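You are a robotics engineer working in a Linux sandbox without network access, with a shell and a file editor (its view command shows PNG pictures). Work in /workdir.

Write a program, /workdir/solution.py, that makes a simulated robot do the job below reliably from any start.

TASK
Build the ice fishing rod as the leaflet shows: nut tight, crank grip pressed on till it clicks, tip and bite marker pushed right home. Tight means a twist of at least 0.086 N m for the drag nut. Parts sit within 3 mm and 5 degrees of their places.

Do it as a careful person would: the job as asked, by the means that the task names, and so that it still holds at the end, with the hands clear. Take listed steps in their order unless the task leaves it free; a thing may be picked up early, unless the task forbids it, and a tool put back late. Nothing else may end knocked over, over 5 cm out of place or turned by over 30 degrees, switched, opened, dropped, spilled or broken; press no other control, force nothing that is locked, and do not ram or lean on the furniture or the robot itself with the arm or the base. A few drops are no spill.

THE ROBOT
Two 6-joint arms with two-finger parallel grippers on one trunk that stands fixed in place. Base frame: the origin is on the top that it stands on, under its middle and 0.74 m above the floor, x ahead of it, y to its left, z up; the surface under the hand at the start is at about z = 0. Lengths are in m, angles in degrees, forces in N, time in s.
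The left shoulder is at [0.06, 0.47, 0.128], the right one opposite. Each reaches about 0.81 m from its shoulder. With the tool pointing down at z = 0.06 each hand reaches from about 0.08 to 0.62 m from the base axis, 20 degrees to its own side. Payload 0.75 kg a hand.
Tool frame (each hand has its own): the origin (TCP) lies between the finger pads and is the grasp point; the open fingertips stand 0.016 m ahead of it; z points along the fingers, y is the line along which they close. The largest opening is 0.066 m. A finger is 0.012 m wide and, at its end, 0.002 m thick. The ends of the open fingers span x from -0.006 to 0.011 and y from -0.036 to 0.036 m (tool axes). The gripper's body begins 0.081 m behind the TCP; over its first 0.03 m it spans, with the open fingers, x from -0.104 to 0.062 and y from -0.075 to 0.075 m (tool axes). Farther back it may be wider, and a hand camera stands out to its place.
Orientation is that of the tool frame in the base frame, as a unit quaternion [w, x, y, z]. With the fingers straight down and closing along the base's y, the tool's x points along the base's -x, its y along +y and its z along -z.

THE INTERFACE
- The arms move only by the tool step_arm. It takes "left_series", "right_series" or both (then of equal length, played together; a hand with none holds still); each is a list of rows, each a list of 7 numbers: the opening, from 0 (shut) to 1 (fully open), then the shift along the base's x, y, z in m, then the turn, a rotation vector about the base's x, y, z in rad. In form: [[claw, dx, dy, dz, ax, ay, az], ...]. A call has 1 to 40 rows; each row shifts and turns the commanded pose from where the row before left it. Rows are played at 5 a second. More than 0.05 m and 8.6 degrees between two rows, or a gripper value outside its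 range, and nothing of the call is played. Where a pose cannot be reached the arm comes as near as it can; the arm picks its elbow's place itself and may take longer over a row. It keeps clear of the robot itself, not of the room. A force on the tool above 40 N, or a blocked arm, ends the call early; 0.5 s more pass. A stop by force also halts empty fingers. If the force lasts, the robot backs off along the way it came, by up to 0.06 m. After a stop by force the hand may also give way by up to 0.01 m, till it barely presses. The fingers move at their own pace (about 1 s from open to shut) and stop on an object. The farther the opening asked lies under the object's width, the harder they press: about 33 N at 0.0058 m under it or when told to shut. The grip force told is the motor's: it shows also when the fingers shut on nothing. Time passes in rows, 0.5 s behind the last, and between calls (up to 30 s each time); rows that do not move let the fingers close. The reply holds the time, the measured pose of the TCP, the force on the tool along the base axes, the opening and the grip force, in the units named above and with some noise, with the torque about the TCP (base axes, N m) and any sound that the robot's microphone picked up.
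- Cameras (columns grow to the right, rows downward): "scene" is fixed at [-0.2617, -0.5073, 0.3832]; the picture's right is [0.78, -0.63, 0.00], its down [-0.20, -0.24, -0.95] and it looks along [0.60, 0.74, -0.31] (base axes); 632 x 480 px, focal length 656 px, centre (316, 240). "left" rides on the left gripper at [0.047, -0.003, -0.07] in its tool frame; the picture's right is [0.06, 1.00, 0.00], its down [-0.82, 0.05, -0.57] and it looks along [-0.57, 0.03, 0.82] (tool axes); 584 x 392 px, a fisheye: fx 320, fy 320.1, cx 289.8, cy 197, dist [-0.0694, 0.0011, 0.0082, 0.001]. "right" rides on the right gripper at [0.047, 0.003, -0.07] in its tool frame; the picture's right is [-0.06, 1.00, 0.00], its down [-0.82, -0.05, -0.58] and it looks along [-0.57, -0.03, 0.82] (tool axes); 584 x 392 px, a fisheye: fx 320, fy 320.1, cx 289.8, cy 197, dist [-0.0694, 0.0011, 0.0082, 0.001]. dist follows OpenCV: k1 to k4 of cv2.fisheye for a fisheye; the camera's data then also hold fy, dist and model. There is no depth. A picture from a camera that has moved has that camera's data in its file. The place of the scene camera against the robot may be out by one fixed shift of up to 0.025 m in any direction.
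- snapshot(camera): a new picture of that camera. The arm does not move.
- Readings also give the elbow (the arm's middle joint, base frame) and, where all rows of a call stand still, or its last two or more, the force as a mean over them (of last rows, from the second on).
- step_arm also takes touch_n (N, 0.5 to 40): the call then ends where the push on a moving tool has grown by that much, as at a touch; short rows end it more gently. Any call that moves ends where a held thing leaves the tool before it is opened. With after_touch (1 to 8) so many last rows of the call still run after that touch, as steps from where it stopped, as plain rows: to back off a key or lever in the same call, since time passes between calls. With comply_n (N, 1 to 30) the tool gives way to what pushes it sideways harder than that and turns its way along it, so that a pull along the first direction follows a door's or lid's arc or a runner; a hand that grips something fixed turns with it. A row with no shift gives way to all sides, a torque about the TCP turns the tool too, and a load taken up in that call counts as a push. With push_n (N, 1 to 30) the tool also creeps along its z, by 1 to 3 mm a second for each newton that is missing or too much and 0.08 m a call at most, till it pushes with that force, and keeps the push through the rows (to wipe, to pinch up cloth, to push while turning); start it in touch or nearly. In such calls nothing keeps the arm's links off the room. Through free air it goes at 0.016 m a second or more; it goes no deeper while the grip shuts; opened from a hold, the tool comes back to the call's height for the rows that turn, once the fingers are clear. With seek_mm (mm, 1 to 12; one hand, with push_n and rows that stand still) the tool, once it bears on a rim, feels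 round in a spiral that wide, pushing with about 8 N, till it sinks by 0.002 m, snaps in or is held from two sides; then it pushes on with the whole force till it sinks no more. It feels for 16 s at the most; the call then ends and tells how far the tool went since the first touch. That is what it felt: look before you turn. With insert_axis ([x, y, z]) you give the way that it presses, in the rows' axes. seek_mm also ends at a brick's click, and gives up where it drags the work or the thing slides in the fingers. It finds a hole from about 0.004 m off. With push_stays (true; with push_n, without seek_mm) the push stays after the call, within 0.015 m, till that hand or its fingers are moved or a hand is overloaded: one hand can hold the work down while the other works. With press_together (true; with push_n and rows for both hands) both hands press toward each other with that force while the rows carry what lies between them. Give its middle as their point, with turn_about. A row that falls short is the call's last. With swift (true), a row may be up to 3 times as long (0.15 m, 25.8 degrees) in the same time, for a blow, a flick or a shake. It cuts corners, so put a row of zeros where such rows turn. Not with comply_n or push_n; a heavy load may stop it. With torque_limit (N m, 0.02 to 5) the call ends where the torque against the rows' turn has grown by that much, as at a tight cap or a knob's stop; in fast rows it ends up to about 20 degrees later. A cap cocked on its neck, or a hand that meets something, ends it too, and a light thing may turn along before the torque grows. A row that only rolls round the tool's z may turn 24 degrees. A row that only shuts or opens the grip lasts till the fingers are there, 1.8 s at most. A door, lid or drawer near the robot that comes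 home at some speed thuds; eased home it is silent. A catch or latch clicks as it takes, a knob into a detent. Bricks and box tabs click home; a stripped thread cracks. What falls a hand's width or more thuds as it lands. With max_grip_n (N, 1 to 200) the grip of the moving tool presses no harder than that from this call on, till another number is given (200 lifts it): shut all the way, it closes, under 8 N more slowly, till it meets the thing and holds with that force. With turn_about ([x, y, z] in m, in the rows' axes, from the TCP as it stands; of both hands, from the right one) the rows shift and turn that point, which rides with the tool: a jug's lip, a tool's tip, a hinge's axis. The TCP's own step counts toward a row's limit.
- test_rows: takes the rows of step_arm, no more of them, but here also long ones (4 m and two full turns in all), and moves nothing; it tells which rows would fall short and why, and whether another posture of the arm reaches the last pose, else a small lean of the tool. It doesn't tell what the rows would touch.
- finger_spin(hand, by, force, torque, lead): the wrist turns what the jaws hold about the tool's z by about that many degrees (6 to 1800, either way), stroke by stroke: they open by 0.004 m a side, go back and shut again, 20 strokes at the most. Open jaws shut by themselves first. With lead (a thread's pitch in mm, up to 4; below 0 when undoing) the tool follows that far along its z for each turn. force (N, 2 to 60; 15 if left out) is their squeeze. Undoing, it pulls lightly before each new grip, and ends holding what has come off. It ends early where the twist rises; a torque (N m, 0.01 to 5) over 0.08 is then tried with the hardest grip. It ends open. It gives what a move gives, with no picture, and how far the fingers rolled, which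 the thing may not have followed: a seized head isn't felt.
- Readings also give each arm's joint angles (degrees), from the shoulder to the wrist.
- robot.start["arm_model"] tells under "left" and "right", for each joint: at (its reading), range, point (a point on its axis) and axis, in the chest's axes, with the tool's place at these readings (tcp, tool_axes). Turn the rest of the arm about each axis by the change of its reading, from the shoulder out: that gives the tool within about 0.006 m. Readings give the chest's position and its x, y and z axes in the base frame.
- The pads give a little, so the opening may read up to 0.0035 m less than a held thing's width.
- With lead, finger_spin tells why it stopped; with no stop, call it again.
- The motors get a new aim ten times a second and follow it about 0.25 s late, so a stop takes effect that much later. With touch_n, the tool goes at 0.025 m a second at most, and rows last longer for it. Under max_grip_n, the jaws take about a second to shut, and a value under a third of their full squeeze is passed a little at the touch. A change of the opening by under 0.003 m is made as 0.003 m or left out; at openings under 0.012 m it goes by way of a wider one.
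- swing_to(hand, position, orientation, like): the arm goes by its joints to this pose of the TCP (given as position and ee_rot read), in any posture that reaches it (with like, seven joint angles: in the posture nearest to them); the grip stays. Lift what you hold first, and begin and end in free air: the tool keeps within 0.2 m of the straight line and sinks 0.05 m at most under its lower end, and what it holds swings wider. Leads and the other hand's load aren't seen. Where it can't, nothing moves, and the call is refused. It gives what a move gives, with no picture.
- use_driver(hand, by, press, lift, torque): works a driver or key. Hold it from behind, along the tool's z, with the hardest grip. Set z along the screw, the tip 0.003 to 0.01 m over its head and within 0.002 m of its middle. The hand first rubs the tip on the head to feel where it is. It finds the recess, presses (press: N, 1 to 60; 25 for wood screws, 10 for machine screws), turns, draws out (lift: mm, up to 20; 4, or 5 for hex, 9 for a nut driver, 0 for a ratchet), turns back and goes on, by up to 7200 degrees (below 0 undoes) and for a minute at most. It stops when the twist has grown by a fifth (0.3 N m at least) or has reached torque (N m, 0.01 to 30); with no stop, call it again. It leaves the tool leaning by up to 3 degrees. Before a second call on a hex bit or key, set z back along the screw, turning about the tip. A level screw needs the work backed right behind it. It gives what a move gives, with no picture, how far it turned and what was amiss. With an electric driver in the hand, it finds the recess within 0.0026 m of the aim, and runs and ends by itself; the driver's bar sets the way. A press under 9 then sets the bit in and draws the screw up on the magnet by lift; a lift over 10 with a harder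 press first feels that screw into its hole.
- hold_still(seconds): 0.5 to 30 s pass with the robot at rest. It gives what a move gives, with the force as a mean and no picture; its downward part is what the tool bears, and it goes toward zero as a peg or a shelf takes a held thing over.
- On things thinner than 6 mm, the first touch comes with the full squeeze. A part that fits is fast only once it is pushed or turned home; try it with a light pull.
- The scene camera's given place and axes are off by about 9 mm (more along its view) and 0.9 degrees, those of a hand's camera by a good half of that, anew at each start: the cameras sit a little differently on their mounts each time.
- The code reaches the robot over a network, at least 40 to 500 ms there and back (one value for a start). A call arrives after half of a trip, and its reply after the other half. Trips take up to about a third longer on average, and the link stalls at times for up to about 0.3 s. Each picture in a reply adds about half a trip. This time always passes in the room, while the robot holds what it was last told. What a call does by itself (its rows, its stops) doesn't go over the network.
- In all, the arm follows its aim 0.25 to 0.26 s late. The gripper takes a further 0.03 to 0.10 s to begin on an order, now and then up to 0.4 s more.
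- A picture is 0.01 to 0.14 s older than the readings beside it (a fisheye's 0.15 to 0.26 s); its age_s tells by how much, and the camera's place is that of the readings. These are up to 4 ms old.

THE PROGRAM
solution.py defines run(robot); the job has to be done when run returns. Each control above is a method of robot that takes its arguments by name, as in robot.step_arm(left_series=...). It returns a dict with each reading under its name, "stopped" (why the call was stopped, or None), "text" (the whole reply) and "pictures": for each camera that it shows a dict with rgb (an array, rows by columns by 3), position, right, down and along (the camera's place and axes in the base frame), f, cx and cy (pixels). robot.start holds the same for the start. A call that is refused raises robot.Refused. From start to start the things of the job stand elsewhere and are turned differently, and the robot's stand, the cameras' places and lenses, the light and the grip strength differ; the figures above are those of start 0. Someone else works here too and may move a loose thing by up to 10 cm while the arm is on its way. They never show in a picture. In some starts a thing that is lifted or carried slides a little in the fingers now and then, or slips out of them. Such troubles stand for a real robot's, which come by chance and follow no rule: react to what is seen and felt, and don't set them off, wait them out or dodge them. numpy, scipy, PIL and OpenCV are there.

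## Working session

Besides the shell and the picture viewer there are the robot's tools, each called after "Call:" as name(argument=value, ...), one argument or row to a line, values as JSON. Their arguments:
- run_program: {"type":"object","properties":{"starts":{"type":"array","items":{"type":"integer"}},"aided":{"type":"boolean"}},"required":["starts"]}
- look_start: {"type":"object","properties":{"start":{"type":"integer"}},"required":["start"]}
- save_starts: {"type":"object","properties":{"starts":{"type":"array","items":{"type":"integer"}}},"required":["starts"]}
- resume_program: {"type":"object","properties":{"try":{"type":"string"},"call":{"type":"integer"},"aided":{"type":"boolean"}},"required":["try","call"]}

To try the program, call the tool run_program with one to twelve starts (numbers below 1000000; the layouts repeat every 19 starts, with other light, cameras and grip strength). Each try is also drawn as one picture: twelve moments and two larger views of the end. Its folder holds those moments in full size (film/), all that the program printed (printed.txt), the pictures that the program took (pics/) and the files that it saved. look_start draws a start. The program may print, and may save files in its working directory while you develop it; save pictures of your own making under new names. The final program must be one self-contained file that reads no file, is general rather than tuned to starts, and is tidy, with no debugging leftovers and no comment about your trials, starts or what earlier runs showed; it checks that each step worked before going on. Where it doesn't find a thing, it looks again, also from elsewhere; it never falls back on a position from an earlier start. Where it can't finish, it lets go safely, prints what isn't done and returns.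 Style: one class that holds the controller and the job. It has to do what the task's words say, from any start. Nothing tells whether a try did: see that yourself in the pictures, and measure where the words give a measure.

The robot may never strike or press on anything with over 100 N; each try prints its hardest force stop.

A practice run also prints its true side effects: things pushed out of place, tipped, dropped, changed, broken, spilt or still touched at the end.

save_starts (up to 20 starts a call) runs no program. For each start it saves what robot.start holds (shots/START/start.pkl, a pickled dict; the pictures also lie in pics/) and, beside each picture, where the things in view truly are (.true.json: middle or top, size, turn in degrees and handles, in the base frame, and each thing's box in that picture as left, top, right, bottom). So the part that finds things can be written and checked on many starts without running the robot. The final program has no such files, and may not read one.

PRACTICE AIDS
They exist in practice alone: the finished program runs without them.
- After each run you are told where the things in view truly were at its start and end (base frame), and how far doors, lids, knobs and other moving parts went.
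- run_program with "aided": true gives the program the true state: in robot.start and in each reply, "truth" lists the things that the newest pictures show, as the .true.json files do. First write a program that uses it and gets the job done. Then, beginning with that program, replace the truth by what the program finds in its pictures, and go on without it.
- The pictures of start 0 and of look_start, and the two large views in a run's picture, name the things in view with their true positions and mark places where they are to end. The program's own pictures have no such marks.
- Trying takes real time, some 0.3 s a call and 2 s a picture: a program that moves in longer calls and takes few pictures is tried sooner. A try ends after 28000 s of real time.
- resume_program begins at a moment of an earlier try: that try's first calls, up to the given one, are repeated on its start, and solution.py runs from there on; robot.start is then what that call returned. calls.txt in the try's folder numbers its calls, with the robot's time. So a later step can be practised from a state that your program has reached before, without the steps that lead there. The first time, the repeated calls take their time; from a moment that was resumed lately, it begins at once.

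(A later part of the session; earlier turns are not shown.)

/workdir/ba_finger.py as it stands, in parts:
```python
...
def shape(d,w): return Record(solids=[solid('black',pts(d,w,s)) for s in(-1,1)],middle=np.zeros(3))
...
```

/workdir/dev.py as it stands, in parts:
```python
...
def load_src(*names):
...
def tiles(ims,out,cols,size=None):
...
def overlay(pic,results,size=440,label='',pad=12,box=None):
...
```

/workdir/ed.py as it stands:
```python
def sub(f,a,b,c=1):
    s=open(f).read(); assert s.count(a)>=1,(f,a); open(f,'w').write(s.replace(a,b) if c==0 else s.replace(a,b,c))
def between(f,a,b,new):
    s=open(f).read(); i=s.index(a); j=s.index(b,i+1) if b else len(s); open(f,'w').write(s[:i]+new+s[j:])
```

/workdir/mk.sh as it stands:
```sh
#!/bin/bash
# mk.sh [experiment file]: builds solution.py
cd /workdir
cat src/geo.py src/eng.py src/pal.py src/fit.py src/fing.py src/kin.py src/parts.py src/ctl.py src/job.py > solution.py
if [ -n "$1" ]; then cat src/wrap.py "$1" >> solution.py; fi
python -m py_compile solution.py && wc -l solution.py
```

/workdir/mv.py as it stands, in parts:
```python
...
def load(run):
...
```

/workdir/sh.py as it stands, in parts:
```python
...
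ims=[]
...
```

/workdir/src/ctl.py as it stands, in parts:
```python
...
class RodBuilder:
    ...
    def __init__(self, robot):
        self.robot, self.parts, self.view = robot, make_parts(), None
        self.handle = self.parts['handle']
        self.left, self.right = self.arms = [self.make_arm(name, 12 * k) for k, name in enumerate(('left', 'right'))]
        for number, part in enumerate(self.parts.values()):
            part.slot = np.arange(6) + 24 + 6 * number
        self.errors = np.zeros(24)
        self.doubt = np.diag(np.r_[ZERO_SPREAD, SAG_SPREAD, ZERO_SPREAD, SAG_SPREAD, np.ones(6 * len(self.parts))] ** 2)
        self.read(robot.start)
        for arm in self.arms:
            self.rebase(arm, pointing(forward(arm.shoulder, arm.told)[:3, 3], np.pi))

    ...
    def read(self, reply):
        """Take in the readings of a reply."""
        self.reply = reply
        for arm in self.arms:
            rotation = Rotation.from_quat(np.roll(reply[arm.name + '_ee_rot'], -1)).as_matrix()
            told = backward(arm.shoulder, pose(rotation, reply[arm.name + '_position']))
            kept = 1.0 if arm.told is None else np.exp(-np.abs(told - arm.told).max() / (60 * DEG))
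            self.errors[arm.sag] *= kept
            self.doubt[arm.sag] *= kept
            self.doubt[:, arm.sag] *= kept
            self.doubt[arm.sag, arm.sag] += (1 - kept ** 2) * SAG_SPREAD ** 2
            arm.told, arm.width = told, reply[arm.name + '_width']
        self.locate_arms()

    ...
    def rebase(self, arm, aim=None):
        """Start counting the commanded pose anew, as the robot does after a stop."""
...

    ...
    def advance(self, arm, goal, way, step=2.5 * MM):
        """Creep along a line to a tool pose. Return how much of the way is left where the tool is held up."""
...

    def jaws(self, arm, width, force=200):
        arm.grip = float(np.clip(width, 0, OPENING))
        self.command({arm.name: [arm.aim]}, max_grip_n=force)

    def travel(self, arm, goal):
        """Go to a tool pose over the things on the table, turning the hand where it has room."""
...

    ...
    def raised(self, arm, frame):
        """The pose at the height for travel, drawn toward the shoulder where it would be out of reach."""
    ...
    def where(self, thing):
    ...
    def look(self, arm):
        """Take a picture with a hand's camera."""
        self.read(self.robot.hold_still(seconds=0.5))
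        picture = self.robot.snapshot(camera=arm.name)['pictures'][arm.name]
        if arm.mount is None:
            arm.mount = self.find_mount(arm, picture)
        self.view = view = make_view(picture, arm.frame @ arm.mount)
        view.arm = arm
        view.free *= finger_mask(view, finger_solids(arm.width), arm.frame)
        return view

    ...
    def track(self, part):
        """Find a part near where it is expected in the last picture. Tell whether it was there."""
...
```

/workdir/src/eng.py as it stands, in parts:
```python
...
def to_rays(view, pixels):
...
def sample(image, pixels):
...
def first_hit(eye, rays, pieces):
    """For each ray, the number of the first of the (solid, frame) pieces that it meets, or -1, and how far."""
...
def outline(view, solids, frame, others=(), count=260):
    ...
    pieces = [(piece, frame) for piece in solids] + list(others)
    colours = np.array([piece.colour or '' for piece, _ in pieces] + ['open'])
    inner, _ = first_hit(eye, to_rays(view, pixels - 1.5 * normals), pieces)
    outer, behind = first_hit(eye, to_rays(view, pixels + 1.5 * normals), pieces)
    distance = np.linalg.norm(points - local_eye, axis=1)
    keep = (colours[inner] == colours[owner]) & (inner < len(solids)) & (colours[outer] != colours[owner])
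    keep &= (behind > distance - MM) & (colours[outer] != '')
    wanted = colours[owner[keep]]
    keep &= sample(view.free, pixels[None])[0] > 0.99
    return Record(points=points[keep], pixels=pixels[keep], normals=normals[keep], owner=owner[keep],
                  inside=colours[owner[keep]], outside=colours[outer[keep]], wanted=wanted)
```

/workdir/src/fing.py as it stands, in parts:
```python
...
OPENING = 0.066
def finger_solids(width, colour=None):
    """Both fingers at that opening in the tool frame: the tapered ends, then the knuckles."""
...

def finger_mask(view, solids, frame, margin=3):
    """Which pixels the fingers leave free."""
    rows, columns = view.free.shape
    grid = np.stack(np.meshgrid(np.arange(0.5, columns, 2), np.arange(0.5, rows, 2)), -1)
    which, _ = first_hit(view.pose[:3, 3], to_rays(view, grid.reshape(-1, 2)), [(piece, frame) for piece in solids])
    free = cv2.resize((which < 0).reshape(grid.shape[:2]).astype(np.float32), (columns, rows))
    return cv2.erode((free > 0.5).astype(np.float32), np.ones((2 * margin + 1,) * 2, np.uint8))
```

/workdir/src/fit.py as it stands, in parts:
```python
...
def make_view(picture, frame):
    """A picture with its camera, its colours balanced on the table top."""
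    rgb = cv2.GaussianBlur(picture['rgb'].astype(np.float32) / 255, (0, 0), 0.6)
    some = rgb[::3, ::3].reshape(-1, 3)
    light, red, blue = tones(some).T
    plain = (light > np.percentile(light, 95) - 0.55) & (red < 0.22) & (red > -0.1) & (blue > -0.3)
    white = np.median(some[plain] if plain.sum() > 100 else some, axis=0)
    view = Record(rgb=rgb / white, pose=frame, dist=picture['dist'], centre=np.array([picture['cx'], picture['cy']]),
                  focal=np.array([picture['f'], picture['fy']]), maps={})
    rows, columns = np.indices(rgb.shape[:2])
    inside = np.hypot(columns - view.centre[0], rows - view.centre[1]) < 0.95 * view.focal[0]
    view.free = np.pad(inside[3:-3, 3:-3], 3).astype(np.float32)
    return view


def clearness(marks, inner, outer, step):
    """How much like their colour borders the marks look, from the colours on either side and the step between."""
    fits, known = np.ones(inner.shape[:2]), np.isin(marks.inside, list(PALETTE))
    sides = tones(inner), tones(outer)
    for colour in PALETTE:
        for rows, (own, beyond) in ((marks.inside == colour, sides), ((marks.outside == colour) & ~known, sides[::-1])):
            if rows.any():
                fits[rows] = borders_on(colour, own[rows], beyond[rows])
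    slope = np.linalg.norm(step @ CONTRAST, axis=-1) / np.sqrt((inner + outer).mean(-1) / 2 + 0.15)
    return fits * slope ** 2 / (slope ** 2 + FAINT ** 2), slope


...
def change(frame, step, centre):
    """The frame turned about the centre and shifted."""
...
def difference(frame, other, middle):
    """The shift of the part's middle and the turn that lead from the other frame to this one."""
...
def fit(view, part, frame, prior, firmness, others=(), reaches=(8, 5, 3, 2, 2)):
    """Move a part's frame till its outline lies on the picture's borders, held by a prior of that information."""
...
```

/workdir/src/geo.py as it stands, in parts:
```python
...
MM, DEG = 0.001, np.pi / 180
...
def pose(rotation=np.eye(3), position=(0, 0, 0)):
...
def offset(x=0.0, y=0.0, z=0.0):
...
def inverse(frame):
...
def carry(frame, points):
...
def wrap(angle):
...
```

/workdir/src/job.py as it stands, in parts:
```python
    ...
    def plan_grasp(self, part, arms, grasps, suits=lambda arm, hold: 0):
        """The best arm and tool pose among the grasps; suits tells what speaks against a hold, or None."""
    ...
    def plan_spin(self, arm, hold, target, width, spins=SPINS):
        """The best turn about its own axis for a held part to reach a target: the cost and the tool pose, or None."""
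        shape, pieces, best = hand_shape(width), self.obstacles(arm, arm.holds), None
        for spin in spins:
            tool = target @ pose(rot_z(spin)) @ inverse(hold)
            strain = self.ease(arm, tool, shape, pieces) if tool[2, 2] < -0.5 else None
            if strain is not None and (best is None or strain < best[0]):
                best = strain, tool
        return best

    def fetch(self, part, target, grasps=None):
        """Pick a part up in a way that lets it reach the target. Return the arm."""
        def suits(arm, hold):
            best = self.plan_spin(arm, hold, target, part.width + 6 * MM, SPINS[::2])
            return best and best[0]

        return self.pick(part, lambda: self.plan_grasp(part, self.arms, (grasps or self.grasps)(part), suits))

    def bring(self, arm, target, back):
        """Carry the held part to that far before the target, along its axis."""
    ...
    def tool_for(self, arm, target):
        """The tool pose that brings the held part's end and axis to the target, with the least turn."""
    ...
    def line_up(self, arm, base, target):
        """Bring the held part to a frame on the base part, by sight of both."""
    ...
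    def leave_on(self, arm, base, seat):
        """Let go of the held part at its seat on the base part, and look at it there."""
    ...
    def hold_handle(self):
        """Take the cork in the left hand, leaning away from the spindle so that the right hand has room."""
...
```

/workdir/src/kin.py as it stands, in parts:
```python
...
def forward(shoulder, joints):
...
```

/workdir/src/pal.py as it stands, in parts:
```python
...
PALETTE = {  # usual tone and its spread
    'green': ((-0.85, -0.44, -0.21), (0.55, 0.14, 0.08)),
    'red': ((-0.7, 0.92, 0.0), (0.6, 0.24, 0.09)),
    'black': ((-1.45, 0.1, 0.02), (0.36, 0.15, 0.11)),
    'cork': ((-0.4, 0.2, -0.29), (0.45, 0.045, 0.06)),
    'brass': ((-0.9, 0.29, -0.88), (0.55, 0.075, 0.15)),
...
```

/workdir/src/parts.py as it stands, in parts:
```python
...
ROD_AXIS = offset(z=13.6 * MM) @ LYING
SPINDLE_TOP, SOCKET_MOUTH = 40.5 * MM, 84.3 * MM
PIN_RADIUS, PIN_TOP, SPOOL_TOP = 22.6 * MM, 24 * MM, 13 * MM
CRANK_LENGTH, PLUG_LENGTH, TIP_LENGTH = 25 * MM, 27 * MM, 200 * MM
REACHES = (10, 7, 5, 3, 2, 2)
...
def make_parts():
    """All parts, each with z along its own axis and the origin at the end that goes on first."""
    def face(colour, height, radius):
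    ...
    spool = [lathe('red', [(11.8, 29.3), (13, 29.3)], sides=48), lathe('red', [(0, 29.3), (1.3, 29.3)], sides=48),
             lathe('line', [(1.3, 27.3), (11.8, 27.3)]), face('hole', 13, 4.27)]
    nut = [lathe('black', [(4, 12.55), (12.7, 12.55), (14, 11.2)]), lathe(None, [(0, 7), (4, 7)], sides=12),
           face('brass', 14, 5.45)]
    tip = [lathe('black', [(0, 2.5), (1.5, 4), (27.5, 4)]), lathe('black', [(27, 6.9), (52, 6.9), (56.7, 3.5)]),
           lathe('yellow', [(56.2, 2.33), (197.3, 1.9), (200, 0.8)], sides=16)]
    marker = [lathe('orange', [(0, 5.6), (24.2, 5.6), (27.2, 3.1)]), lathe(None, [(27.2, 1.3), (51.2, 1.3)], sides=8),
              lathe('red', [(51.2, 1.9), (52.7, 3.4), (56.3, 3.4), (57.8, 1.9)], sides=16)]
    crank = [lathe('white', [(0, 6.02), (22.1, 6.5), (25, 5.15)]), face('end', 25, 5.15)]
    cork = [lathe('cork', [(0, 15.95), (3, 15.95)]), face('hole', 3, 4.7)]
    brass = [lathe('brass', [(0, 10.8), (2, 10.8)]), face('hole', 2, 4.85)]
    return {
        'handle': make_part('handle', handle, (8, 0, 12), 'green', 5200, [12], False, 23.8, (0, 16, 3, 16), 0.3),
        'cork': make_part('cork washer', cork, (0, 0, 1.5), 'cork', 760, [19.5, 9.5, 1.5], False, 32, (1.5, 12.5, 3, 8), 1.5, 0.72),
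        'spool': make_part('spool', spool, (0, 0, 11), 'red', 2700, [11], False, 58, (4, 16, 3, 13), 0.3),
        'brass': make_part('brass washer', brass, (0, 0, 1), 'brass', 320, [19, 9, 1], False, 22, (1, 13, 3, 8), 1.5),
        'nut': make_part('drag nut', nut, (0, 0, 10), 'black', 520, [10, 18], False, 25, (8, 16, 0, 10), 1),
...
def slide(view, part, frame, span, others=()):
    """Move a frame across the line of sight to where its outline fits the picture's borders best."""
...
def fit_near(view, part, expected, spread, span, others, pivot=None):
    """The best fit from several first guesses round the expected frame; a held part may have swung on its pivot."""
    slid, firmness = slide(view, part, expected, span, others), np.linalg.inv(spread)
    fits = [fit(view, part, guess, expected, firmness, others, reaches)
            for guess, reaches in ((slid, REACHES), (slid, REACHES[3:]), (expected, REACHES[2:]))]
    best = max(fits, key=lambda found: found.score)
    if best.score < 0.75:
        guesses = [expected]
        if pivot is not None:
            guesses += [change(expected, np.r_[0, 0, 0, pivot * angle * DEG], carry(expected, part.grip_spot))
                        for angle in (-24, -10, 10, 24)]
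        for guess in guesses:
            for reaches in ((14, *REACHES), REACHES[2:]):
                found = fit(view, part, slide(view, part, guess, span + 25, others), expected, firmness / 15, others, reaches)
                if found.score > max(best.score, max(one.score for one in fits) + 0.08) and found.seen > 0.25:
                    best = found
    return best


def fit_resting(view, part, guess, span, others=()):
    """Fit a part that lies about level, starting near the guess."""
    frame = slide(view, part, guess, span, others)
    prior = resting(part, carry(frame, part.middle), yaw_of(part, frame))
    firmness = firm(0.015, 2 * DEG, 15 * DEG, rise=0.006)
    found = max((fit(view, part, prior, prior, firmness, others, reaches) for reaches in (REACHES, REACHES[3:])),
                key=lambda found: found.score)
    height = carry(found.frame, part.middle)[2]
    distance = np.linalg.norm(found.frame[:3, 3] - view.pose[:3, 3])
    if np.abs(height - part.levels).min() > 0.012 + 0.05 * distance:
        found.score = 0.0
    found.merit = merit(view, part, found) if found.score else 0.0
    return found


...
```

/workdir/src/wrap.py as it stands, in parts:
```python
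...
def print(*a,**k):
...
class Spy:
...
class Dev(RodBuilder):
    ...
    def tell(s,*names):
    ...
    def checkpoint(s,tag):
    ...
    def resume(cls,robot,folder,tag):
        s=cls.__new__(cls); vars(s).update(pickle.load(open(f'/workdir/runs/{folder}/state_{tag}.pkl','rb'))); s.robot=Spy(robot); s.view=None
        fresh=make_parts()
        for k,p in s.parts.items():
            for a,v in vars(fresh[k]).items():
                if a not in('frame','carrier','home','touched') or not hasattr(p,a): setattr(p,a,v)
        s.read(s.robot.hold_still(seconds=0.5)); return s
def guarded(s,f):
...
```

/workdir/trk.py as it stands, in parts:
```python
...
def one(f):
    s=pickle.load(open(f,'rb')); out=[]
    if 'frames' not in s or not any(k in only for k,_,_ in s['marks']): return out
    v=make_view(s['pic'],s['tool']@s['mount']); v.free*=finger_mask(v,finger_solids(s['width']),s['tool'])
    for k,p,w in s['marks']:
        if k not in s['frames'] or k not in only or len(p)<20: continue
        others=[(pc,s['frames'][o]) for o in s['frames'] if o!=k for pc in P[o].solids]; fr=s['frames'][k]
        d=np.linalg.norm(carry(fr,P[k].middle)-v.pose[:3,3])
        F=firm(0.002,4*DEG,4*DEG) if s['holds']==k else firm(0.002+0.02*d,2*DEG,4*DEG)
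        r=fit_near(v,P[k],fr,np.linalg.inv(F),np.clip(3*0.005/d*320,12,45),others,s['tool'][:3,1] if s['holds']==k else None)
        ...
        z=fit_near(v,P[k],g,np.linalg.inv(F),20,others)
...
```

```bash
cd /workdir && cat $(ls -d runs/* | tail -1)/log.txt
```

```text
    seam 11.5 0.083
  [5] p1 track crank ok 0.87/1.00 s2 err [-0.7 -6.2  0. ]
    hole -0.0026718974 0.036982894
  [8] p2 track crank ok 0.72/0.98 s1 err [-0.2 -5.9 -0.2]
    hole -0.06750804 0.0032271147
  [16] p3 track crank ok 0.66/1.00 s1 err [-0.2 -6.1  0.3]
    before grip crank [ 4.7  0.6 13.4]
  [21] jaws right 0 -> 11.4 force 32.9
  [24] p4 track crank ok 0.70/0.53 s0 err [ 0.6 -5.3  0. ] in hand [ 4.7 -0.  13.6] axis [ 38.1   0.2 -42.8]
    TRUE crank ([0.18, -0.072, 0.033], [0.024, 0.042], 'yaw', -55.0, 'tilt', 88)
right [ 92.2  22.9 116.2 -73.4  42.  120.3]
[49.3 33.5 87.6 48.  44.1 94.7]
  [27] p5 track crank ok 0.69/0.49 s11 err [-0.7 -7.4  9.8] in hand [10.3  0.1  2.3] axis [ 32.7   1.2 -47. ]
  [27] p5 track handle ok 0.78/0.45 s0 err [-0.8 -4.5 -0. ] yaw 0.2
  [27] p5 track spool ok 0.93/0.59 s2 err [-1.2 -3.7 -0.3] on handle [ 0.3  0.1 10.7] axis [ 0.3 -0.1 57.3] TRUE z [0.011, 0.035] tilt 0
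  [38] p6 track crank ok 0.60/0.54 s0 err [-0.3 -6.  12.1] in hand [10.7  0.2  1.4] axis [ 32.8   1.5 -47. ]
  [38] p6 track handle ok 0.74/0.35 s1 err [-1.1 -4.5 -0. ] yaw 1.1
  [38] p6 track spool ok 0.92/0.63 s0 err [-1.1 -3.8 -0.3] on handle [ 0.3  0.1 10.7] axis [ 0.4 -0.  57.3] TRUE z [0.011, 0.035] tilt 0
  [47] p7 track crank ok 0.62/0.56 s0 err [-0.4 -6.3 11.7] in hand [10.7  0.2  1.3] axis [ 32.8   1.2 -46.9]
  [47] p7 track handle ok 0.75/0.38 s0 err [-1.  -5.2 -0. ] yaw 0.8
  [47] p7 track spool ok 0.95/0.64 s2 err [-1.  -4.4 -0.4] on handle [ 0.2  0.1 10.7] axis [ 0.7 -0.1 57.3] TRUE z [0.011, 0.035] tilt 0
  [53] p8 track crank ok 0.63/0.54 s0 err [-0.6 -7.2 11.9] in hand [10.9  0.3  1. ] axis [ 32.7   1.3 -47. ]
  [53] p8 track handle ok 0.72/0.38 s4 err [-0.7 -5.7 -0. ] yaw 0.8
  [53] p8 track spool ok 0.90/0.67 s3 err [-0.7 -5.  -0.4] on handle [ 0.2  0.1 10.6] axis [ 1.  -0.1 57.3] TRUE z [0.011, 0.035] tilt 0
  [64] p9 track crank ok 0.63/0.55 s0 err [-0.1 -6.7 12.6] in hand [10.9  0.3  0.9] axis [ 32.7   1.3 -47. ]
  [64] p9 track spool ok 0.91/0.63 s8 err [-0.7 -5.8 -0.5] on handle [ 0.1  0.1 10.5] axis [ 1.2 -0.  57.3] TRUE z [0.011, 0.035] tilt 0
    TRUE crank ([0.303, -0.007, 0.038], [0.025, 0.052], 'yaw', -100.0, 'tilt', 5)
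    TRUE spool ([0.309, 0.014, 0.023], [0.011, 0.035], 'yaw', -105.0, 'tilt', 0)
== checkpoint over call 64 t 613.0 zero L [ 2.1 -0.3 -0.4 -6.4  1.3  0.2] R [ 1.6 -0.1  0.7 -4.2 -1.2 -0.2]
[-0.1  0.5 14.5]
at [-0.1  0.6 14.4] F [6.1, 0.3, 13.5] aim [ -2.7  -1.4 -15.8]
at [-0.2  0.5 14.4] F [6.5, 0.6, 12.7] aim [ -2.8  -2.2 -17.4]
  [68] p10 track crank ok 0.64/0.54 s0 err [ 0.2 -7.9 12. ] in hand [11.   0.3  0.8] axis [ 32.7   1.3 -47. ]
  [68] p10 track spool ok 0.92/0.63 s4 err [-0.6 -6.6 -0.5] on handle [ 0.1  0.1 10.5] axis [ 1.2 -0.  57.3] TRUE z [0.011, 0.035] tilt 0
    TRUE crank ([0.303, -0.006, 0.038], [0.025, 0.051], 'yaw', -101.0, 'tilt', 5)
at [-0.3  0.5 14.5] F [-9.0, -14.2, 7.6] aim [ -0.1   1.1 -13.7]
at [-1.   0.5 14.4] F [-3.7, -7.1, 8.5] aim [  1.2  -0.8 -13.3]
  [72] p11 track crank ok 0.63/0.56 s0 err [-0.6 -8.1 11.9] in hand [11.   0.3  0.8] axis [ 32.7   1.2 -47. ]
  [72] p11 track spool ok 0.91/0.64 s9 err [-0.5 -7.4 -0.6] on handle [ 0.1  0.1 10.4] axis [ 1.3  0.  57.3] TRUE z [0.011, 0.035] tilt 0
    TRUE crank ([0.304, -0.005, 0.038], [0.025, 0.052], 'yaw', -100.0, 'tilt', 5)
at [-0.5  0.4 14. ] F [-3.1, -8.7, 9.7] aim [ -2.3  -0.3 -15.2]
at [-0.4  0.4 14.1] F [2.2, 0.0, 10.8] aim [ -5.1  -3.4 -19.5]
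  [76] p12 track crank ok 0.65/0.54 s0 err [-0.  -8.6 11.5] in hand [11.   0.3  0.7] axis [ 32.7   1.2 -47. ]
  [76] p12 track spool ok 0.90/0.66 s5 err [-0.4 -7.2 -0.7] on handle [ 0.1  0.1 10.3] axis [ 1.4  0.1 57.3] TRUE z [0.011, 0.035] tilt 0
    TRUE crank ([0.303, -0.005, 0.038], [0.025, 0.052], 'yaw', -100.0, 'tilt', 5)
at [-0.1  0.4 14.4] F [2.4, 0.7, 11.1] aim [ -5.5  -3.4 -20.1]
at [-0.2  0.3 14.3] F [2.9, -0.3, 11.2] aim [ -5.5  -3.6 -20.7]
  [80] p13 track crank ok 0.64/0.55 s0 err [ 0.  -8.6 11.6] in hand [11.   0.3  0.7] axis [ 32.7   1.2 -47. ]
  [80] p13 track spool ok 0.91/0.64 s3 err [-0.4 -7.1 -0.7] on handle [ 0.   0.1 10.3] axis [ 1.4  0.1 57.3] TRUE z [0.011, 0.035] tilt 0
    TRUE crank ([0.303, -0.005, 0.038], [0.025, 0.052], 'yaw', -100.0, 'tilt', 5)
calls 80 pictures 13 t 627.3 cpu 7
```

```bash
cd /workdir && python sh2.py 020_start6 crank 4 5 6 9 -h 50 -m && cp /tmp/a.png /tmp/b.png && python sh2.py 020_start6 crank 4 5 6 9 -h 50 && python -c "
from dev import *
tiles([Image.open('/tmp/b.png'),Image.open('/tmp/a.png')],'/tmp/a.png',1)"
```

```text
(no output)
```

View /tmp/a.png

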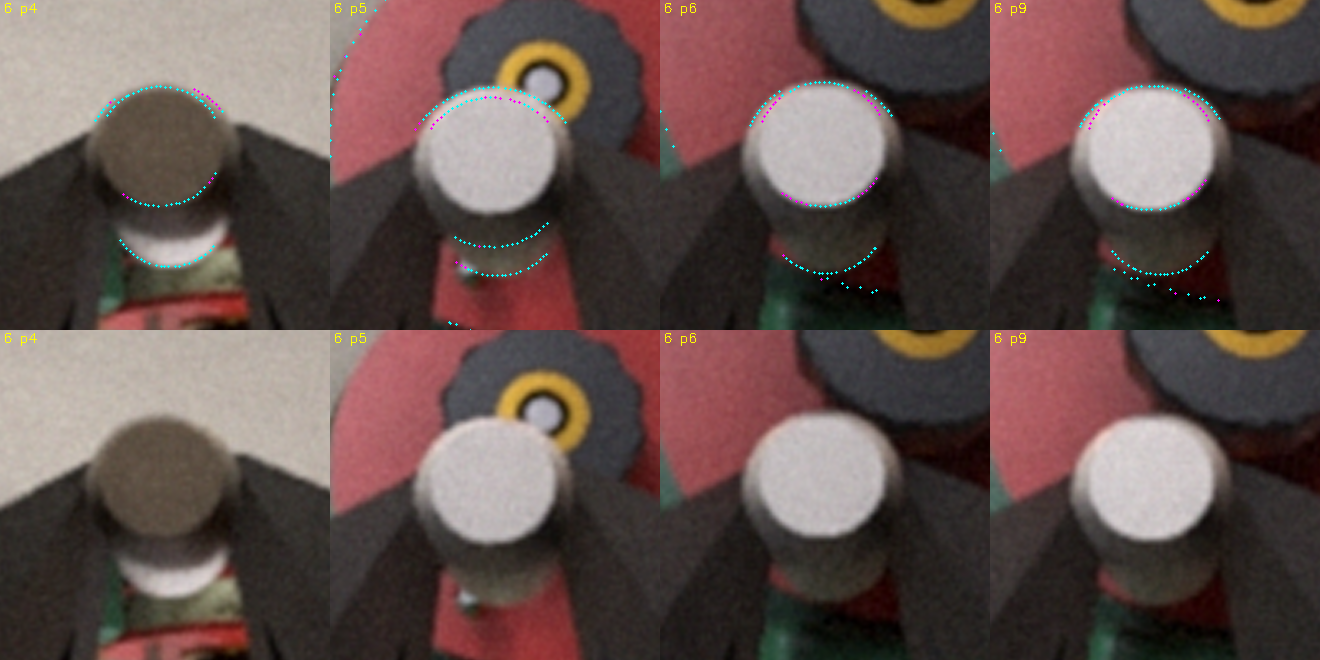

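```bash
cd /workdir && python - <<'E'
from ed import *
between('src/fing.py',"def finger_mask",None,'''def mask_fingers(view, width, tool):
    """Note in a view which pixels the fingers cover, with a margin, and how far off they are there."""
    rows, columns = view.free.shape
    grid = np.stack(np.meshgrid(np.arange(0.5, columns, 2), np.arange(0.5, rows, 2)), -1)
    pieces = [(piece, tool) for piece in finger_solids(width)]
    _, depth = first_hit(view.pose[:3, 3], to_rays(view, grid.reshape(-1, 2)), pieces)
    depth = cv2.resize(np.minimum(depth, 9).reshape(grid.shape[:2]), (columns, rows), interpolation=cv2.INTER_NEAREST)
    view.depth = (cv2.erode(depth, np.ones((7, 7), np.uint8)) * view.free).astype(np.float32)
    view.free = (view.depth > 1).astype(np.float32)
''')
sub('src/ctl.py',"view.free *= finger_mask(view, finger_solids(arm.width), arm.frame)","mask_fingers(view, arm.width, arm.frame)")
sub('src/fit.py',"3).astype(np.float32)\n    return view","3).astype(np.float32)\n    view.depth = 9 * view.free\n    return view")
sub('src/eng.py',"    keep &= sample(view.free, pixels[None])[0] > 0.99\n","    keep &= sample(view.depth, pixels[None])[0] > np.where(colours[owner] == 'black', 8.9, distance + MM)\n")
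sub('src/fit.py',"    fits, known = np.ones(inner.shape[:2]), np.isin(marks.inside, list(PALETTE))","    fits, known = np.ones(inner.shape[:2]), np.isin(marks.inside, [*PALETTE, 'end'])")
between('src/parts.py',"    slid, firmness = slide(","def fit_resting",'''    def rating(found):
        drift = difference(found.frame, expected, part.middle)
        return found.score * (found.seen > 0.25) - 0.08 * np.log1p(drift @ firmness @ drift / 4)

    slid, firmness = slide(view, part, expected, span, others), np.linalg.inv(spread)
    fits = [fit(view, part, guess, expected, firmness, others, reaches)
            for guess, reaches in ((slid, REACHES), (slid, REACHES[3:]), (expected, REACHES[2:]))]
    if max(found.score for found in fits) < 0.75:
        swings = [np.zeros(3)] if pivot is None else [pivot * angle * DEG for angle in (0, -24, -10, 10, 24)]
        for swung in swings:
            guess = change(expected, np.r_[0, 0, 0, swung], carry(expected, part.grip_spot))
            guess = slide(view, part, guess, span + 25, others)
            fits += [fit(view, part, guess, expected, firmness / 10, others, reaches) for reaches in ((14, *REACHES), REACHES[2:])]
    return max(fits, key=rating)


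''')
for f in ('trk.py','srch.py'): sub(f,"v.free*=finger_mask(v,finger_solids(s['width']),s['tool'])","mask_fingers(v,s['width'],s['tool'])")
E
cat > t_in.py <<'E'
from dev import *
load_src('geo','eng','pal','fit','fing','kin','parts')
P=make_parts(); c=P['crank']; ims=[]
for r,n0,ns in (('020_start6',4,(4,5,6,7,9,13)),('019_start6',9,(9,10,11,12,13,14))):
    q=pickle.load(open(f'runs/{r}/p{n0:03d}.pkl','rb')); hold=inverse(q['tool'])@q['frames']['crank']
    for n in ns:
        s=pickle.load(open(f'runs/{r}/p{n:03d}.pkl','rb')); v=make_view(s['pic'],s['tool']@s['mount']); mask_fingers(v,s['width'],s['tool'])
        f=fit_near(v,c,s['tool']@hold,2*np.diag([2.2*MM]*3+[3*DEG]*3)**2,20,[],s['tool'][:3,1]); h=inverse(s['tool'])@f.frame
        print(r,n,round(f.score,2),round(f.seen,2),carry(h,c.grip_spot)/MM,h[:3,3]/MM,np.arctan2(h[0,2],-h[2,2])/DEG); ims.append(overlay(s['pic'],[f],220,f'{r[:3]} p{n} {f.score:.2f}'))
tiles(ims,'/tmp/a.png',6)
E
python t_in.py
cat > exp/e10.py <<'E'
def job(s):
    arm=s.right; c=s.parts['crank']
    for opts in (dict(push_n=10,insert_axis=[0,0,-1]),dict(push_n=20,seek_mm=1,insert_axis=[0,0,-1])):
        before=forward(arm.shoulder,arm.told)
        try: r=s.robot.step_arm(right_series=[[0]*7]*10,**opts)
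        except s.robot.Refused as e: print('refused',e); continue
        s.read(r); print(opts,difference(forward(arm.shoulder,arm.told),before,np.zeros(3))/MM,r['right_force'],r['t'],[k for k in r if not k.startswith(('left','right'))])
        s.look(arm); s.tell('crank','spool')
def run(robot): guarded(Dev.resume(robot,'020_start6','over'),job)
E
./mk.sh exp/e10.py
```

```text
020_start6 4 0.76 0.75 [ 4.273 -0.033 14.433] [-5.045 -0.13  24.88 ] 41.73070634416374
020_start6 5 0.78 0.81 [ 6.011  0.056 11.984] [-3.262 -0.025 22.472] 41.48063078800277
020_start6 6 0.79 0.8 [ 6.074  0.091 11.765] [-3.283  0.077 22.178] 41.94399787723621
020_start6 7 0.8 0.8 [ 6.13   0.106 11.647] [-3.242  0.124 22.048] 42.02265792785599
020_start6 9 0.79 0.8 [ 6.077  0.101 11.734] [-3.283  0.096 22.145] 41.958982395934754
020_start6 13 0.81 0.77 [ 6.099  0.105 11.636] [-3.29   0.046 22.02 ] 42.12035333289978
019_start6 9 0.87 0.71 [ 2.534 -0.103 15.788] [-7.325 -0.291 25.726] 44.77339094997083
019_start6 10 0.87 0.73 [ 4.534  0.038 12.633] [-5.58  -0.133 22.312] 46.25635838995558
019_start6 11 0.84 0.71 [ 4.133  0.123 12.648] [-6.48   0.16  21.778] 49.296067664586666
019_start6 12 0.84 0.67 [ 3.367  0.102 12.683] [-8.231  0.087 20.526] 55.93171036155852
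019_start6 13 0.85 0.67 [5.554 0.094 9.943] [-7.643  0.047 14.615] 70.50364110947793
019_start6 14 0.86 0.72 [6.661 0.092 9.914] [-5.939  0.049 16.016] 64.15953769860921
1505 solution.py
```

View /tmp/a.png

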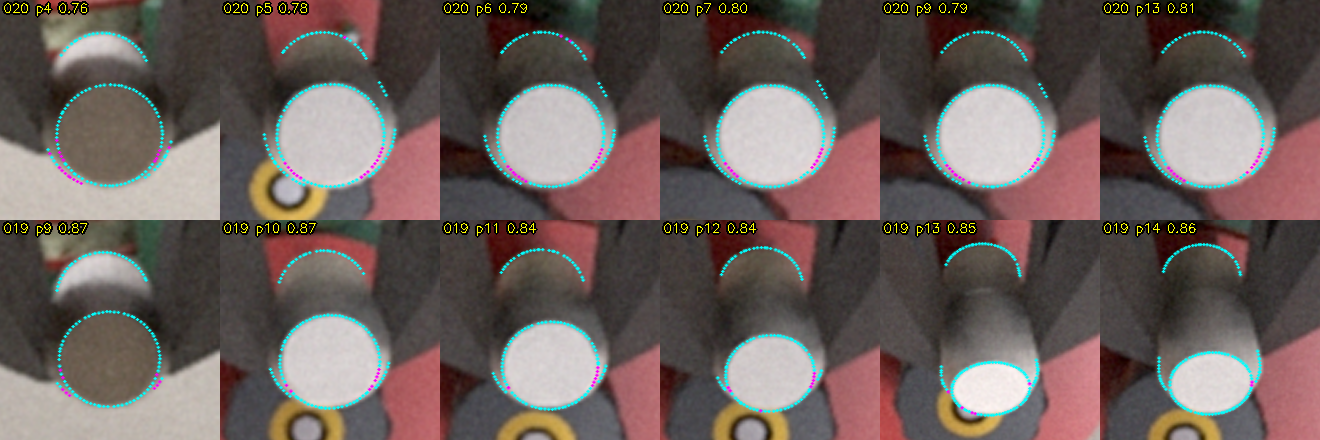

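Call:
resume_program(
  try="020_start6",
  call=406,
  aided=true,
)

```text
start 6: the program ran to its end; ended at 623 s after 7 calls; force stops 0; side effects: jig knob is still touched; picture: runs/021_start6/film.png
truly, at the start (base frame, m): rod handle middle [0.215, 0.297, 0.02], turned -87.0 degrees; cork washer middle [0.435, 0.204, 0.02], turned -92.0 degrees; red line spool middle [0.216, 0.033, 0.012], turned -156.0 degrees; brass washer middle [0.433, 0.149, 0.019], turned -92.0 degrees; yellow rod tip middle [0.447, -0.056, 0.02], turned -94.0 degrees; bite marker middle [0.404, -0.042, 0.02], turned -94.0 degrees; drag nut middle [0.309, 0.257, 0.007], turned 119.0 degrees; crank grip middle [0.373, 0.342, 0.006], turned 108.0 degrees; ice fishing lure middle [0.63, -0.45, 0.006], turned -88.0 degrees; ice fishing lure middle [0.67, -0.37, 0.006], turned -101.0 degrees; woolly hat middle [0.62, 0.598, 0.093], turned -75.0 degrees; parts board middle [0.435, 0.219, 0.012], turned -92.0 degrees; leaflet middle [0.598, 0.159, 0.133], turned -86.0 degrees; cloudberry jar middle [0.68, -0.77, 0.053], turned -127.0 degrees
truly, at the end (base frame, m): rod handle middle [0.309, 0.049, 0.02], turned -89.0 degrees; red line spool middle [0.31, 0.015, 0.023], turned -104.0 degrees; brass washer middle [0.31, 0.015, 0.026], turned 68.0 degrees; yellow rod tip middle [0.447, -0.056, 0.02], turned -94.0 degrees; bite marker middle [0.404, -0.042, 0.02], turned -94.0 degrees; drag nut middle [0.309, 0.016, 0.034], turned -3.0 degrees; crank grip middle [0.304, -0.006, 0.038], turned -101.0 degrees; tip rest middle [0.426, -0.04, 0.011], turned -94.0 degrees; parts board middle [0.435, 0.219, 0.012], turned -92.0 degrees; leaflet middle [0.598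, 0.159, 0.133], turned -86.0 degrees
```

```bash
cd /workdir && cat $(ls -d runs/* | tail -1)/log.txt
```

```text
{'push_n': 10, 'insert_axis': [0, 0, -1]} [ 0.1  0.2 -0.1  6.7 -0.8 -0.7] [3.4, 3.1, 13.9] 617.3 ['stopped', 'text', 't', 'chest position', 'chest axes', 'truth', 'pictures']
    TRUE crank ([0.304, -0.006, 0.038], [0.025, 0.051], 'yaw', -101.0, 'tilt', 4)
    TRUE spool ([0.309, 0.015, 0.023], [0.011, 0.035], 'yaw', -104.0, 'tilt', 0)
  [5] step_arm !! stopped in row 10 (right hand): it sank and bears again, or is held from two sides; the commanded pose is now the measured one ['the right tool went since the first touch: [0.0001, -0.0002, -0.001]', 'heard: snap', 'stopped in row 10 (right hand): it sank and bears again, or is held from two sides; the commanded pose is now the measured one']
{'push_n': 20, 'seek_mm': 1, 'insert_axis': [0, 0, -1]} [ 0.6 -0.1 -0.6 24.5  2.6 -1.4] [-3.1, -3.2, -0.1] 621.3 ['stopped', 'text', 't', 'the right tool went since the first touch', 'chest position', 'chest axes', 'heard', 'stopped in row 10 (right hand)', 'truth', 'pictures']
    TRUE crank ([0.304, -0.006, 0.038], [0.025, 0.051], 'yaw', -101.0, 'tilt', 3)
    TRUE spool ([0.31, 0.015, 0.023], [0.011, 0.035], 'yaw', -104.0, 'tilt', 0)
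calls 7 pictures 2 t 622.4 cpu 0
```

```bash
cd /workdir && python - <<'E'
from ed import *
sub('src/parts.py',"(25, 5.15)]), face('end', 25, 5.15)]","(25, 5.25)]), face('end', 25, 5.25)]")
sub('src/ctl.py',"        self.reply = reply\n","        self.reply = reply\n        self.clicked |= 'snap' in reply.get('heard', '') or 'click' in reply.get('heard', '')\n")
sub('src/ctl.py',"self.robot, self.parts, self.view = robot, make_parts(), None","self.robot, self.parts, self.view, self.clicked = robot, make_parts(), None, False")
sub('src/ctl.py',"    def jaws(self",'''    def press(self, arm, way, force, seek=1):
        """Let the robot feel its way in along a direction and push with that force. Return how far the tool went."""
        before, rows = arm.frame, [[float(arm.grip / OPENING)] + [0] * 6] * 10
        self.view = None
        self.read(self.robot.step_arm(**{arm.name + '_series': rows}, push_n=force, seek_mm=seek, insert_axis=way.tolist()))
        self.rebase(arm)
        return (arm.frame - before)[:3, 3] @ way

    def jaws(self''')
sub('src/job.py',"""            if strain is not None and (best is None or strain < best[0]):
                best = strain, tool
        return best""","""            if strain is not None and (best is None or strain + 3 * (1 + tool[2, 2]) < best[0]):
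                best = strain + 3 * (1 + tool[2, 2]), tool
        return best""")
sub('src/job.py',"def fetch(self, part, target, grasps=None):","def fetch(self, part, target, grasps=None, arms=None):")
sub('src/job.py',"self.plan_grasp(part, self.arms, (grasps or","self.plan_grasp(part, arms or self.arms, (grasps or")
sub('src/wrap.py',"s.robot=Spy(robot); s.view=None","s.robot=Spy(robot); s.view=None; s.clicked=False")
E
cat > exp/e11.py <<'E'
def rel(s,arm,base,seat): 
    h=inverse(s.where(base)@seat)@s.where(arm.holds); return f"at {h[:3,3]/MM} ax {h[:2,2]/DEG} F {s.reply[arm.name+'_force']} L {s.reply['left_force']} left at {s.left.frame[:3,3]/MM}"
def job(s):
    arm=s.right; c,spool,h,tip=s.parts['crank'],s.parts['spool'],s.handle,s.parts['tip']
    s.rebase(arm); s.leave_on(arm,spool,offset(x=PIN_RADIUS,z=14.5*MM)); s.tell('crank'); s.checkpoint('crank')
    seat=offset(x=SOCKET_MOUTH-PLUG_LENGTH)@ROD_AXIS; mouth=seat@offset(z=PLUG_LENGTH)
    s.fetch(tip,h.frame@seat,arms=[arm]); s.tell('tip'); print(arm.joints/DEG)
    tool=s.plan_spin(arm,tip.frame,h.frame@seat@offset(z=0.045),0.02)[1]
    s.travel(arm,s.raised(arm,tool)@offset(0.03))
    s.hold_handle(); s.checkpoint('held')
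    s.bring(arm,h.frame@seat,0.04)
    s.line_up(arm,h,mouth@offset(z=4*MM)); s.look(arm); s.track(tip); s.track(h); s.tell('tip','handle'); print(rel(s,arm,h,seat)); s.checkpoint('before')
    goal=s.tool_for(arm,h.frame@seat); way=-(h.frame@seat)[:3,2]
    print('left',s.advance(arm,goal,way)/MM,rel(s,arm,h,seat)); s.look(arm); s.track(tip); s.track(h); s.tell('tip','handle'); s.checkpoint('in')
    for f in (15,25,30):
        print('press',f,s.press(arm,way,f)/MM,rel(s,arm,h,seat)); s.look(arm); s.track(tip); s.track(h); s.tell('tip','handle')
def run(robot): guarded(Dev.resume(robot,'020_start6','over'),job)
E
./mk.sh exp/e11.py
```

```text
1522 solution.py
```

Call:
resume_program(
  try="021_start6",
  call=413,
  aided=true,
)

```text
start 6: the program ran to its end; ended at 724 s after 81 calls; force stops 3, the hardest at 40 N; side effects: jig handle is still touched; jig tip is still touched; picture: runs/022_start6/film.png
truly, at the start (base frame, m): rod handle middle [0.215, 0.297, 0.02], turned -87.0 degrees; cork washer middle [0.435, 0.204, 0.02], turned -92.0 degrees; red line spool middle [0.216, 0.033, 0.012], turned -156.0 degrees; brass washer middle [0.433, 0.149, 0.019], turned -92.0 degrees; yellow rod tip middle [0.447, -0.056, 0.02], turned -94.0 degrees; bite marker middle [0.404, -0.042, 0.02], turned -94.0 degrees; drag nut middle [0.309, 0.257, 0.007], turned 119.0 degrees; crank grip middle [0.373, 0.342, 0.006], turned 108.0 degrees; ice fishing lure middle [0.63, -0.45, 0.006], turned -88.0 degrees; ice fishing lure middle [0.67, -0.37, 0.006], turned -101.0 degrees; woolly hat middle [0.62, 0.598, 0.093], turned -75.0 degrees; parts board middle [0.435, 0.219, 0.012], turned -92.0 degrees; leaflet middle [0.598, 0.159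, 0.133], turned -86.0 degrees; cloudberry jar middle [0.68, -0.77, 0.053], turned -127.0 degrees
truly, at the end (base frame, m): rod handle middle [0.322, 0.063, 0.021], turned -89.0 degrees; red line spool middle [0.323, 0.029, 0.024], turned -104.0 degrees; brass washer middle [0.323, 0.029, 0.027], turned 68.0 degrees; yellow rod tip middle [0.323, -0.123, 0.016], turned -90.0 degrees; bite marker middle [0.405, -0.042, 0.02], turned -95.0 degrees; drag nut middle [0.322, 0.03, 0.035], turned -3.0 degrees; crank grip middle [0.317, 0.008, 0.038], turned -101.0 degrees; tip rest middle [0.427, -0.04, 0.011], turned -95.0 degrees; parts board middle [0.435, 0.219, 0.012], turned -92.0 degrees; leaflet middle [0.598, 0.159, 0.133], turned -86.0 degrees
```

```bash
cd /workdir && R=$(ls runs | tail -1); cut -c1-260 runs/$R/log.txt; python sh.py $R $(ls runs/$R/p0*.pkl | sed 's/.*p0*\([0-9]*\).pkl/\1/' | tail -16) -s 330 -b 90,0,490,392
```

```text
  [2] jaws right 17 -> 17.4 force 0.0
  [5] p1 track handle ok 0.82/0.56 s2 err [-1.  -5.6 -0. ] yaw -0.1
  [5] p1 track crank ok 0.85/1.00 s2 err [-0.4 -5.1  0.2] on handle [22.8  0.6 15.4] axis [-1.7 -0.6 57.3]
    TRUE crank ([0.304, -0.007, 0.038], [0.025, 0.05], 'yaw', -101.0, 'tilt', 0)
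== checkpoint crank call 5 t 627.6 zero L [ 2.1 -0.3 -0.4 -6.4  1.3  0.2] R [ 1.6 -0.   0.7 -4.2 -1.2 -0.2]
  [8] p2 track tip ok 0.87/0.47 s1 err [ 0.3 -8.1  0. ] yaw 0.1
  [11] p3 track tip ok 0.85/0.45 s0 err [ 0.2 -8.1  0. ] yaw 0.2
  [16] p4 track tip ok 0.86/0.44 s1 err [ 0.6 -7.6  0. ] yaw 0.2
    before grip tip [ 4.   1.4 13.6]
  [26] jaws right 0 -> 12.5 force 33.0
  [29] p5 track tip ok 0.86/0.35 s1 err [ 1.1 -6.7 -0.7] yaw 0.4 in hand [ 3.9  0.  14.4] axis [56.8  0.1 -7.3]
    TRUE tip ([0.448, -0.054, 0.053], [0.044, 0.061], 'yaw', -94.0, 'tilt', 10)
[ 51.2  61.   31.9  -3.   74.6 -35.4]
  [33] p6 track handle ok 0.96/0.59 s0 err [-0.1 -5.5  0. ] yaw -0.1
  [41] jaws left 0 -> 26.0 force 33.1
== checkpoint held call 42 t 674.2 zero L [ 2.2 -0.3 -0.5 -6.4  1.3  0.2] R [ 1.5 -0.   0.6 -4.2 -1.2 -0.2]
  [45] p7 track tip ok 0.82/0.35 s1 err [ 0.1 -8.1 -1.9] yaw 0.7 in hand [ 3.7  0.  14.9] axis [56.9  0.2 -6.8]
  [45] p7 track handle ok 0.78/0.70 s1 err [-0.4 -5.8  0.1] yaw -0.0
  [55] p8 track tip ok 0.78/0.34 s3 err [ 0.3 -8.7 -3.4] yaw -0.0 in hand [ 3.6 -0.  15. ] axis [57.   0.2 -5.5]
  [55] p8 track handle ok 0.77/0.67 s1 err [-0.3 -6.4  0.1] yaw -0.0
  [62] p9 track tip ok 0.78/0.35 s3 err [-0.4 -7.8 -4.7] yaw 0.6 in hand [ 3.5 -0.  15. ] axis [57.1  0.2 -4.8]
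  [62] p9 track handle ok 0.77/0.64 s1 err [-0.2 -6.8  0.1] yaw 0.0
    TRUE tip ([0.311, -0.172, 0.019], [0.005, 0.033], 'yaw', -90.0, 'tilt', 25)
    TRUE handle ([0.308, 0.048, 0.021], [0.0, 0.042], 'yaw', -89.0, 'tilt', 0)
at [-0.4  0.2 30.6] ax [ 0.7 -0.5] F [7.0, 9.6, -4.5] L [-1.1, 0.2, -0.7] left at [306.7 145.6  22.3]
== checkpoint before call 62 t 692.0 zero L [ 2.2 -0.3 -0.5 -6.4  1.4  0.2] R [ 1.6 -0.   0.6 -4.2 -1.2  0. ]
left 19.17792034427818 at [ 0.6  2.3 19.2] ax [-0.3 -0.2] F [-10.4, -20.3, 3.2] L [-0.8, 4.3, 0.1] left at [308.4 147.3  22.4]
  [72] p10 track tip ok 0.83/0.32 s0 err [-0.1 -7.8 -5.5] yaw -0.2 in hand [ 3.4 -0.  15.1] axis [57.1  0.2 -4.6]
  [72] p10 track handle ok 0.78/0.65 s7 err [-2.3 -8.3  0.1] yaw -0.1
    TRUE tip ([0.314, -0.16, 0.019], [0.004, 0.034], 'yaw', -89.0, 'tilt', 24)
    TRUE handle ([0.311, 0.05, 0.021], [0.0, 0.042], 'yaw', -89.0, 'tilt', 0)
== checkpoint in call 72 t 700.3 zero L [ 2.2 -0.3 -0.5 -6.4  1.3  0.2] R [ 1.6 -0.   0.6 -4.2 -1.3  0.1]
  [73] step_arm !! stopped in row 10 (right hand): the force on the tool passed its limit at 40 N (the readings are from after the stop); the commanded pose is now the measured one ['the right tool went since the first touch: [0.0047, 0.0289, -0.0025]', 'stops
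press 15 29.27333323451076 at [ 4.3  6.3 -9.6] ax [-1.9 -0.4] F [1.3, 3.1, 1.4] L [1.9, 0.5, 0.7] left at [313.1 152.2  21.5]
  [74] hold_still !! None ['stops so far: 1, the hardest at 40 N']
  [75] p11 track tip ok 0.87/0.28 s2 err [-0.4 -6.8 -3.1] yaw -0.6 in hand [ 3.4 -0.  15.3] axis [57.1  0.1 -4.4]
  [75] p11 track handle ok 0.64/0.45 s1 err [-0.7 -7.2  0.1] yaw 0.3
    TRUE tip ([0.318, -0.132, 0.014], [0.005, 0.023], 'yaw', -89.0, 'tilt', 21)
    TRUE handle ([0.315, 0.054, 0.02], [0.0, 0.041], 'yaw', -89.0, 'tilt', 0)
  [76] step_arm !! stopped in row 10 (right hand): the force on the tool passed its limit at 40 N (the readings are from after the stop); the commanded pose is now the measured one ['the right tool went since the first touch: [0.0013, 0.0024, -0.0003]', 'stops
press 25 3.604526571694302 at [ 5.8  4.1 -7.7] ax [-3.7 -1. ] F [-1.7, -2.7, 1.3] L [1.9, 0.5, 3.9] left at [315.8 155.5  21.5]
  [77] hold_still !! None ['stops so far: 2, the hardest at 40 N']
  [78] p12 track tip ok 0.91/0.27 s2 err [ 0.2 -6.6 -3.5] yaw -1.0 in hand [ 3.5 -0.  15.5] axis [57.2 -0.1 -4.1]
  [78] p12 track handle ok 0.73/0.41 s2 err [-0.1 -5.1 -0. ] yaw 0.1
    TRUE tip ([0.321, -0.129, 0.014], [0.005, 0.023], 'yaw', -89.0, 'tilt', 19)
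    TRUE handle ([0.318, 0.057, 0.02], [0.0, 0.041], 'yaw', -89.0, 'tilt', 0)
  [79] step_arm !! stopped in row 10 (right hand): the force on the tool passed its limit at 40 N (the readings are from after the stop); the commanded pose is now the measured one ['the right tool went since the first touch: [0.0003, 0.0053, 0.0]', 'stops so 
press 30 6.669454438957061 at [ 6.2  3.8 -8.7] ax [-6.2 -1.2] F [7.1, 8.8, 2.9] L [3.1, -0.5, 2.7] left at [320.4 160.7  21.4]
  [80] hold_still !! None ['stops so far: 3, the hardest at 40 N']
  [81] p13 track tip ok 0.82/0.27 s3 err [ 0.2 -6.5 -4.2] yaw -0.6 in hand [ 3.5 -0.  15.6] axis [57.2 -0.2 -3.7]
  [81] p13 track handle ok 0.62/0.40 s0 err [-2.5 -8.5 -0. ] yaw -0.2
    TRUE tip ([0.323, -0.123, 0.016], [0.006, 0.025], 'yaw', -90.0, 'tilt', 18)
    TRUE handle ([0.322, 0.063, 0.021], [-0.001, 0.042], 'yaw', -89.0, 'tilt', 0)
calls 81 pictures 13 t 723.5 cpu 3
```

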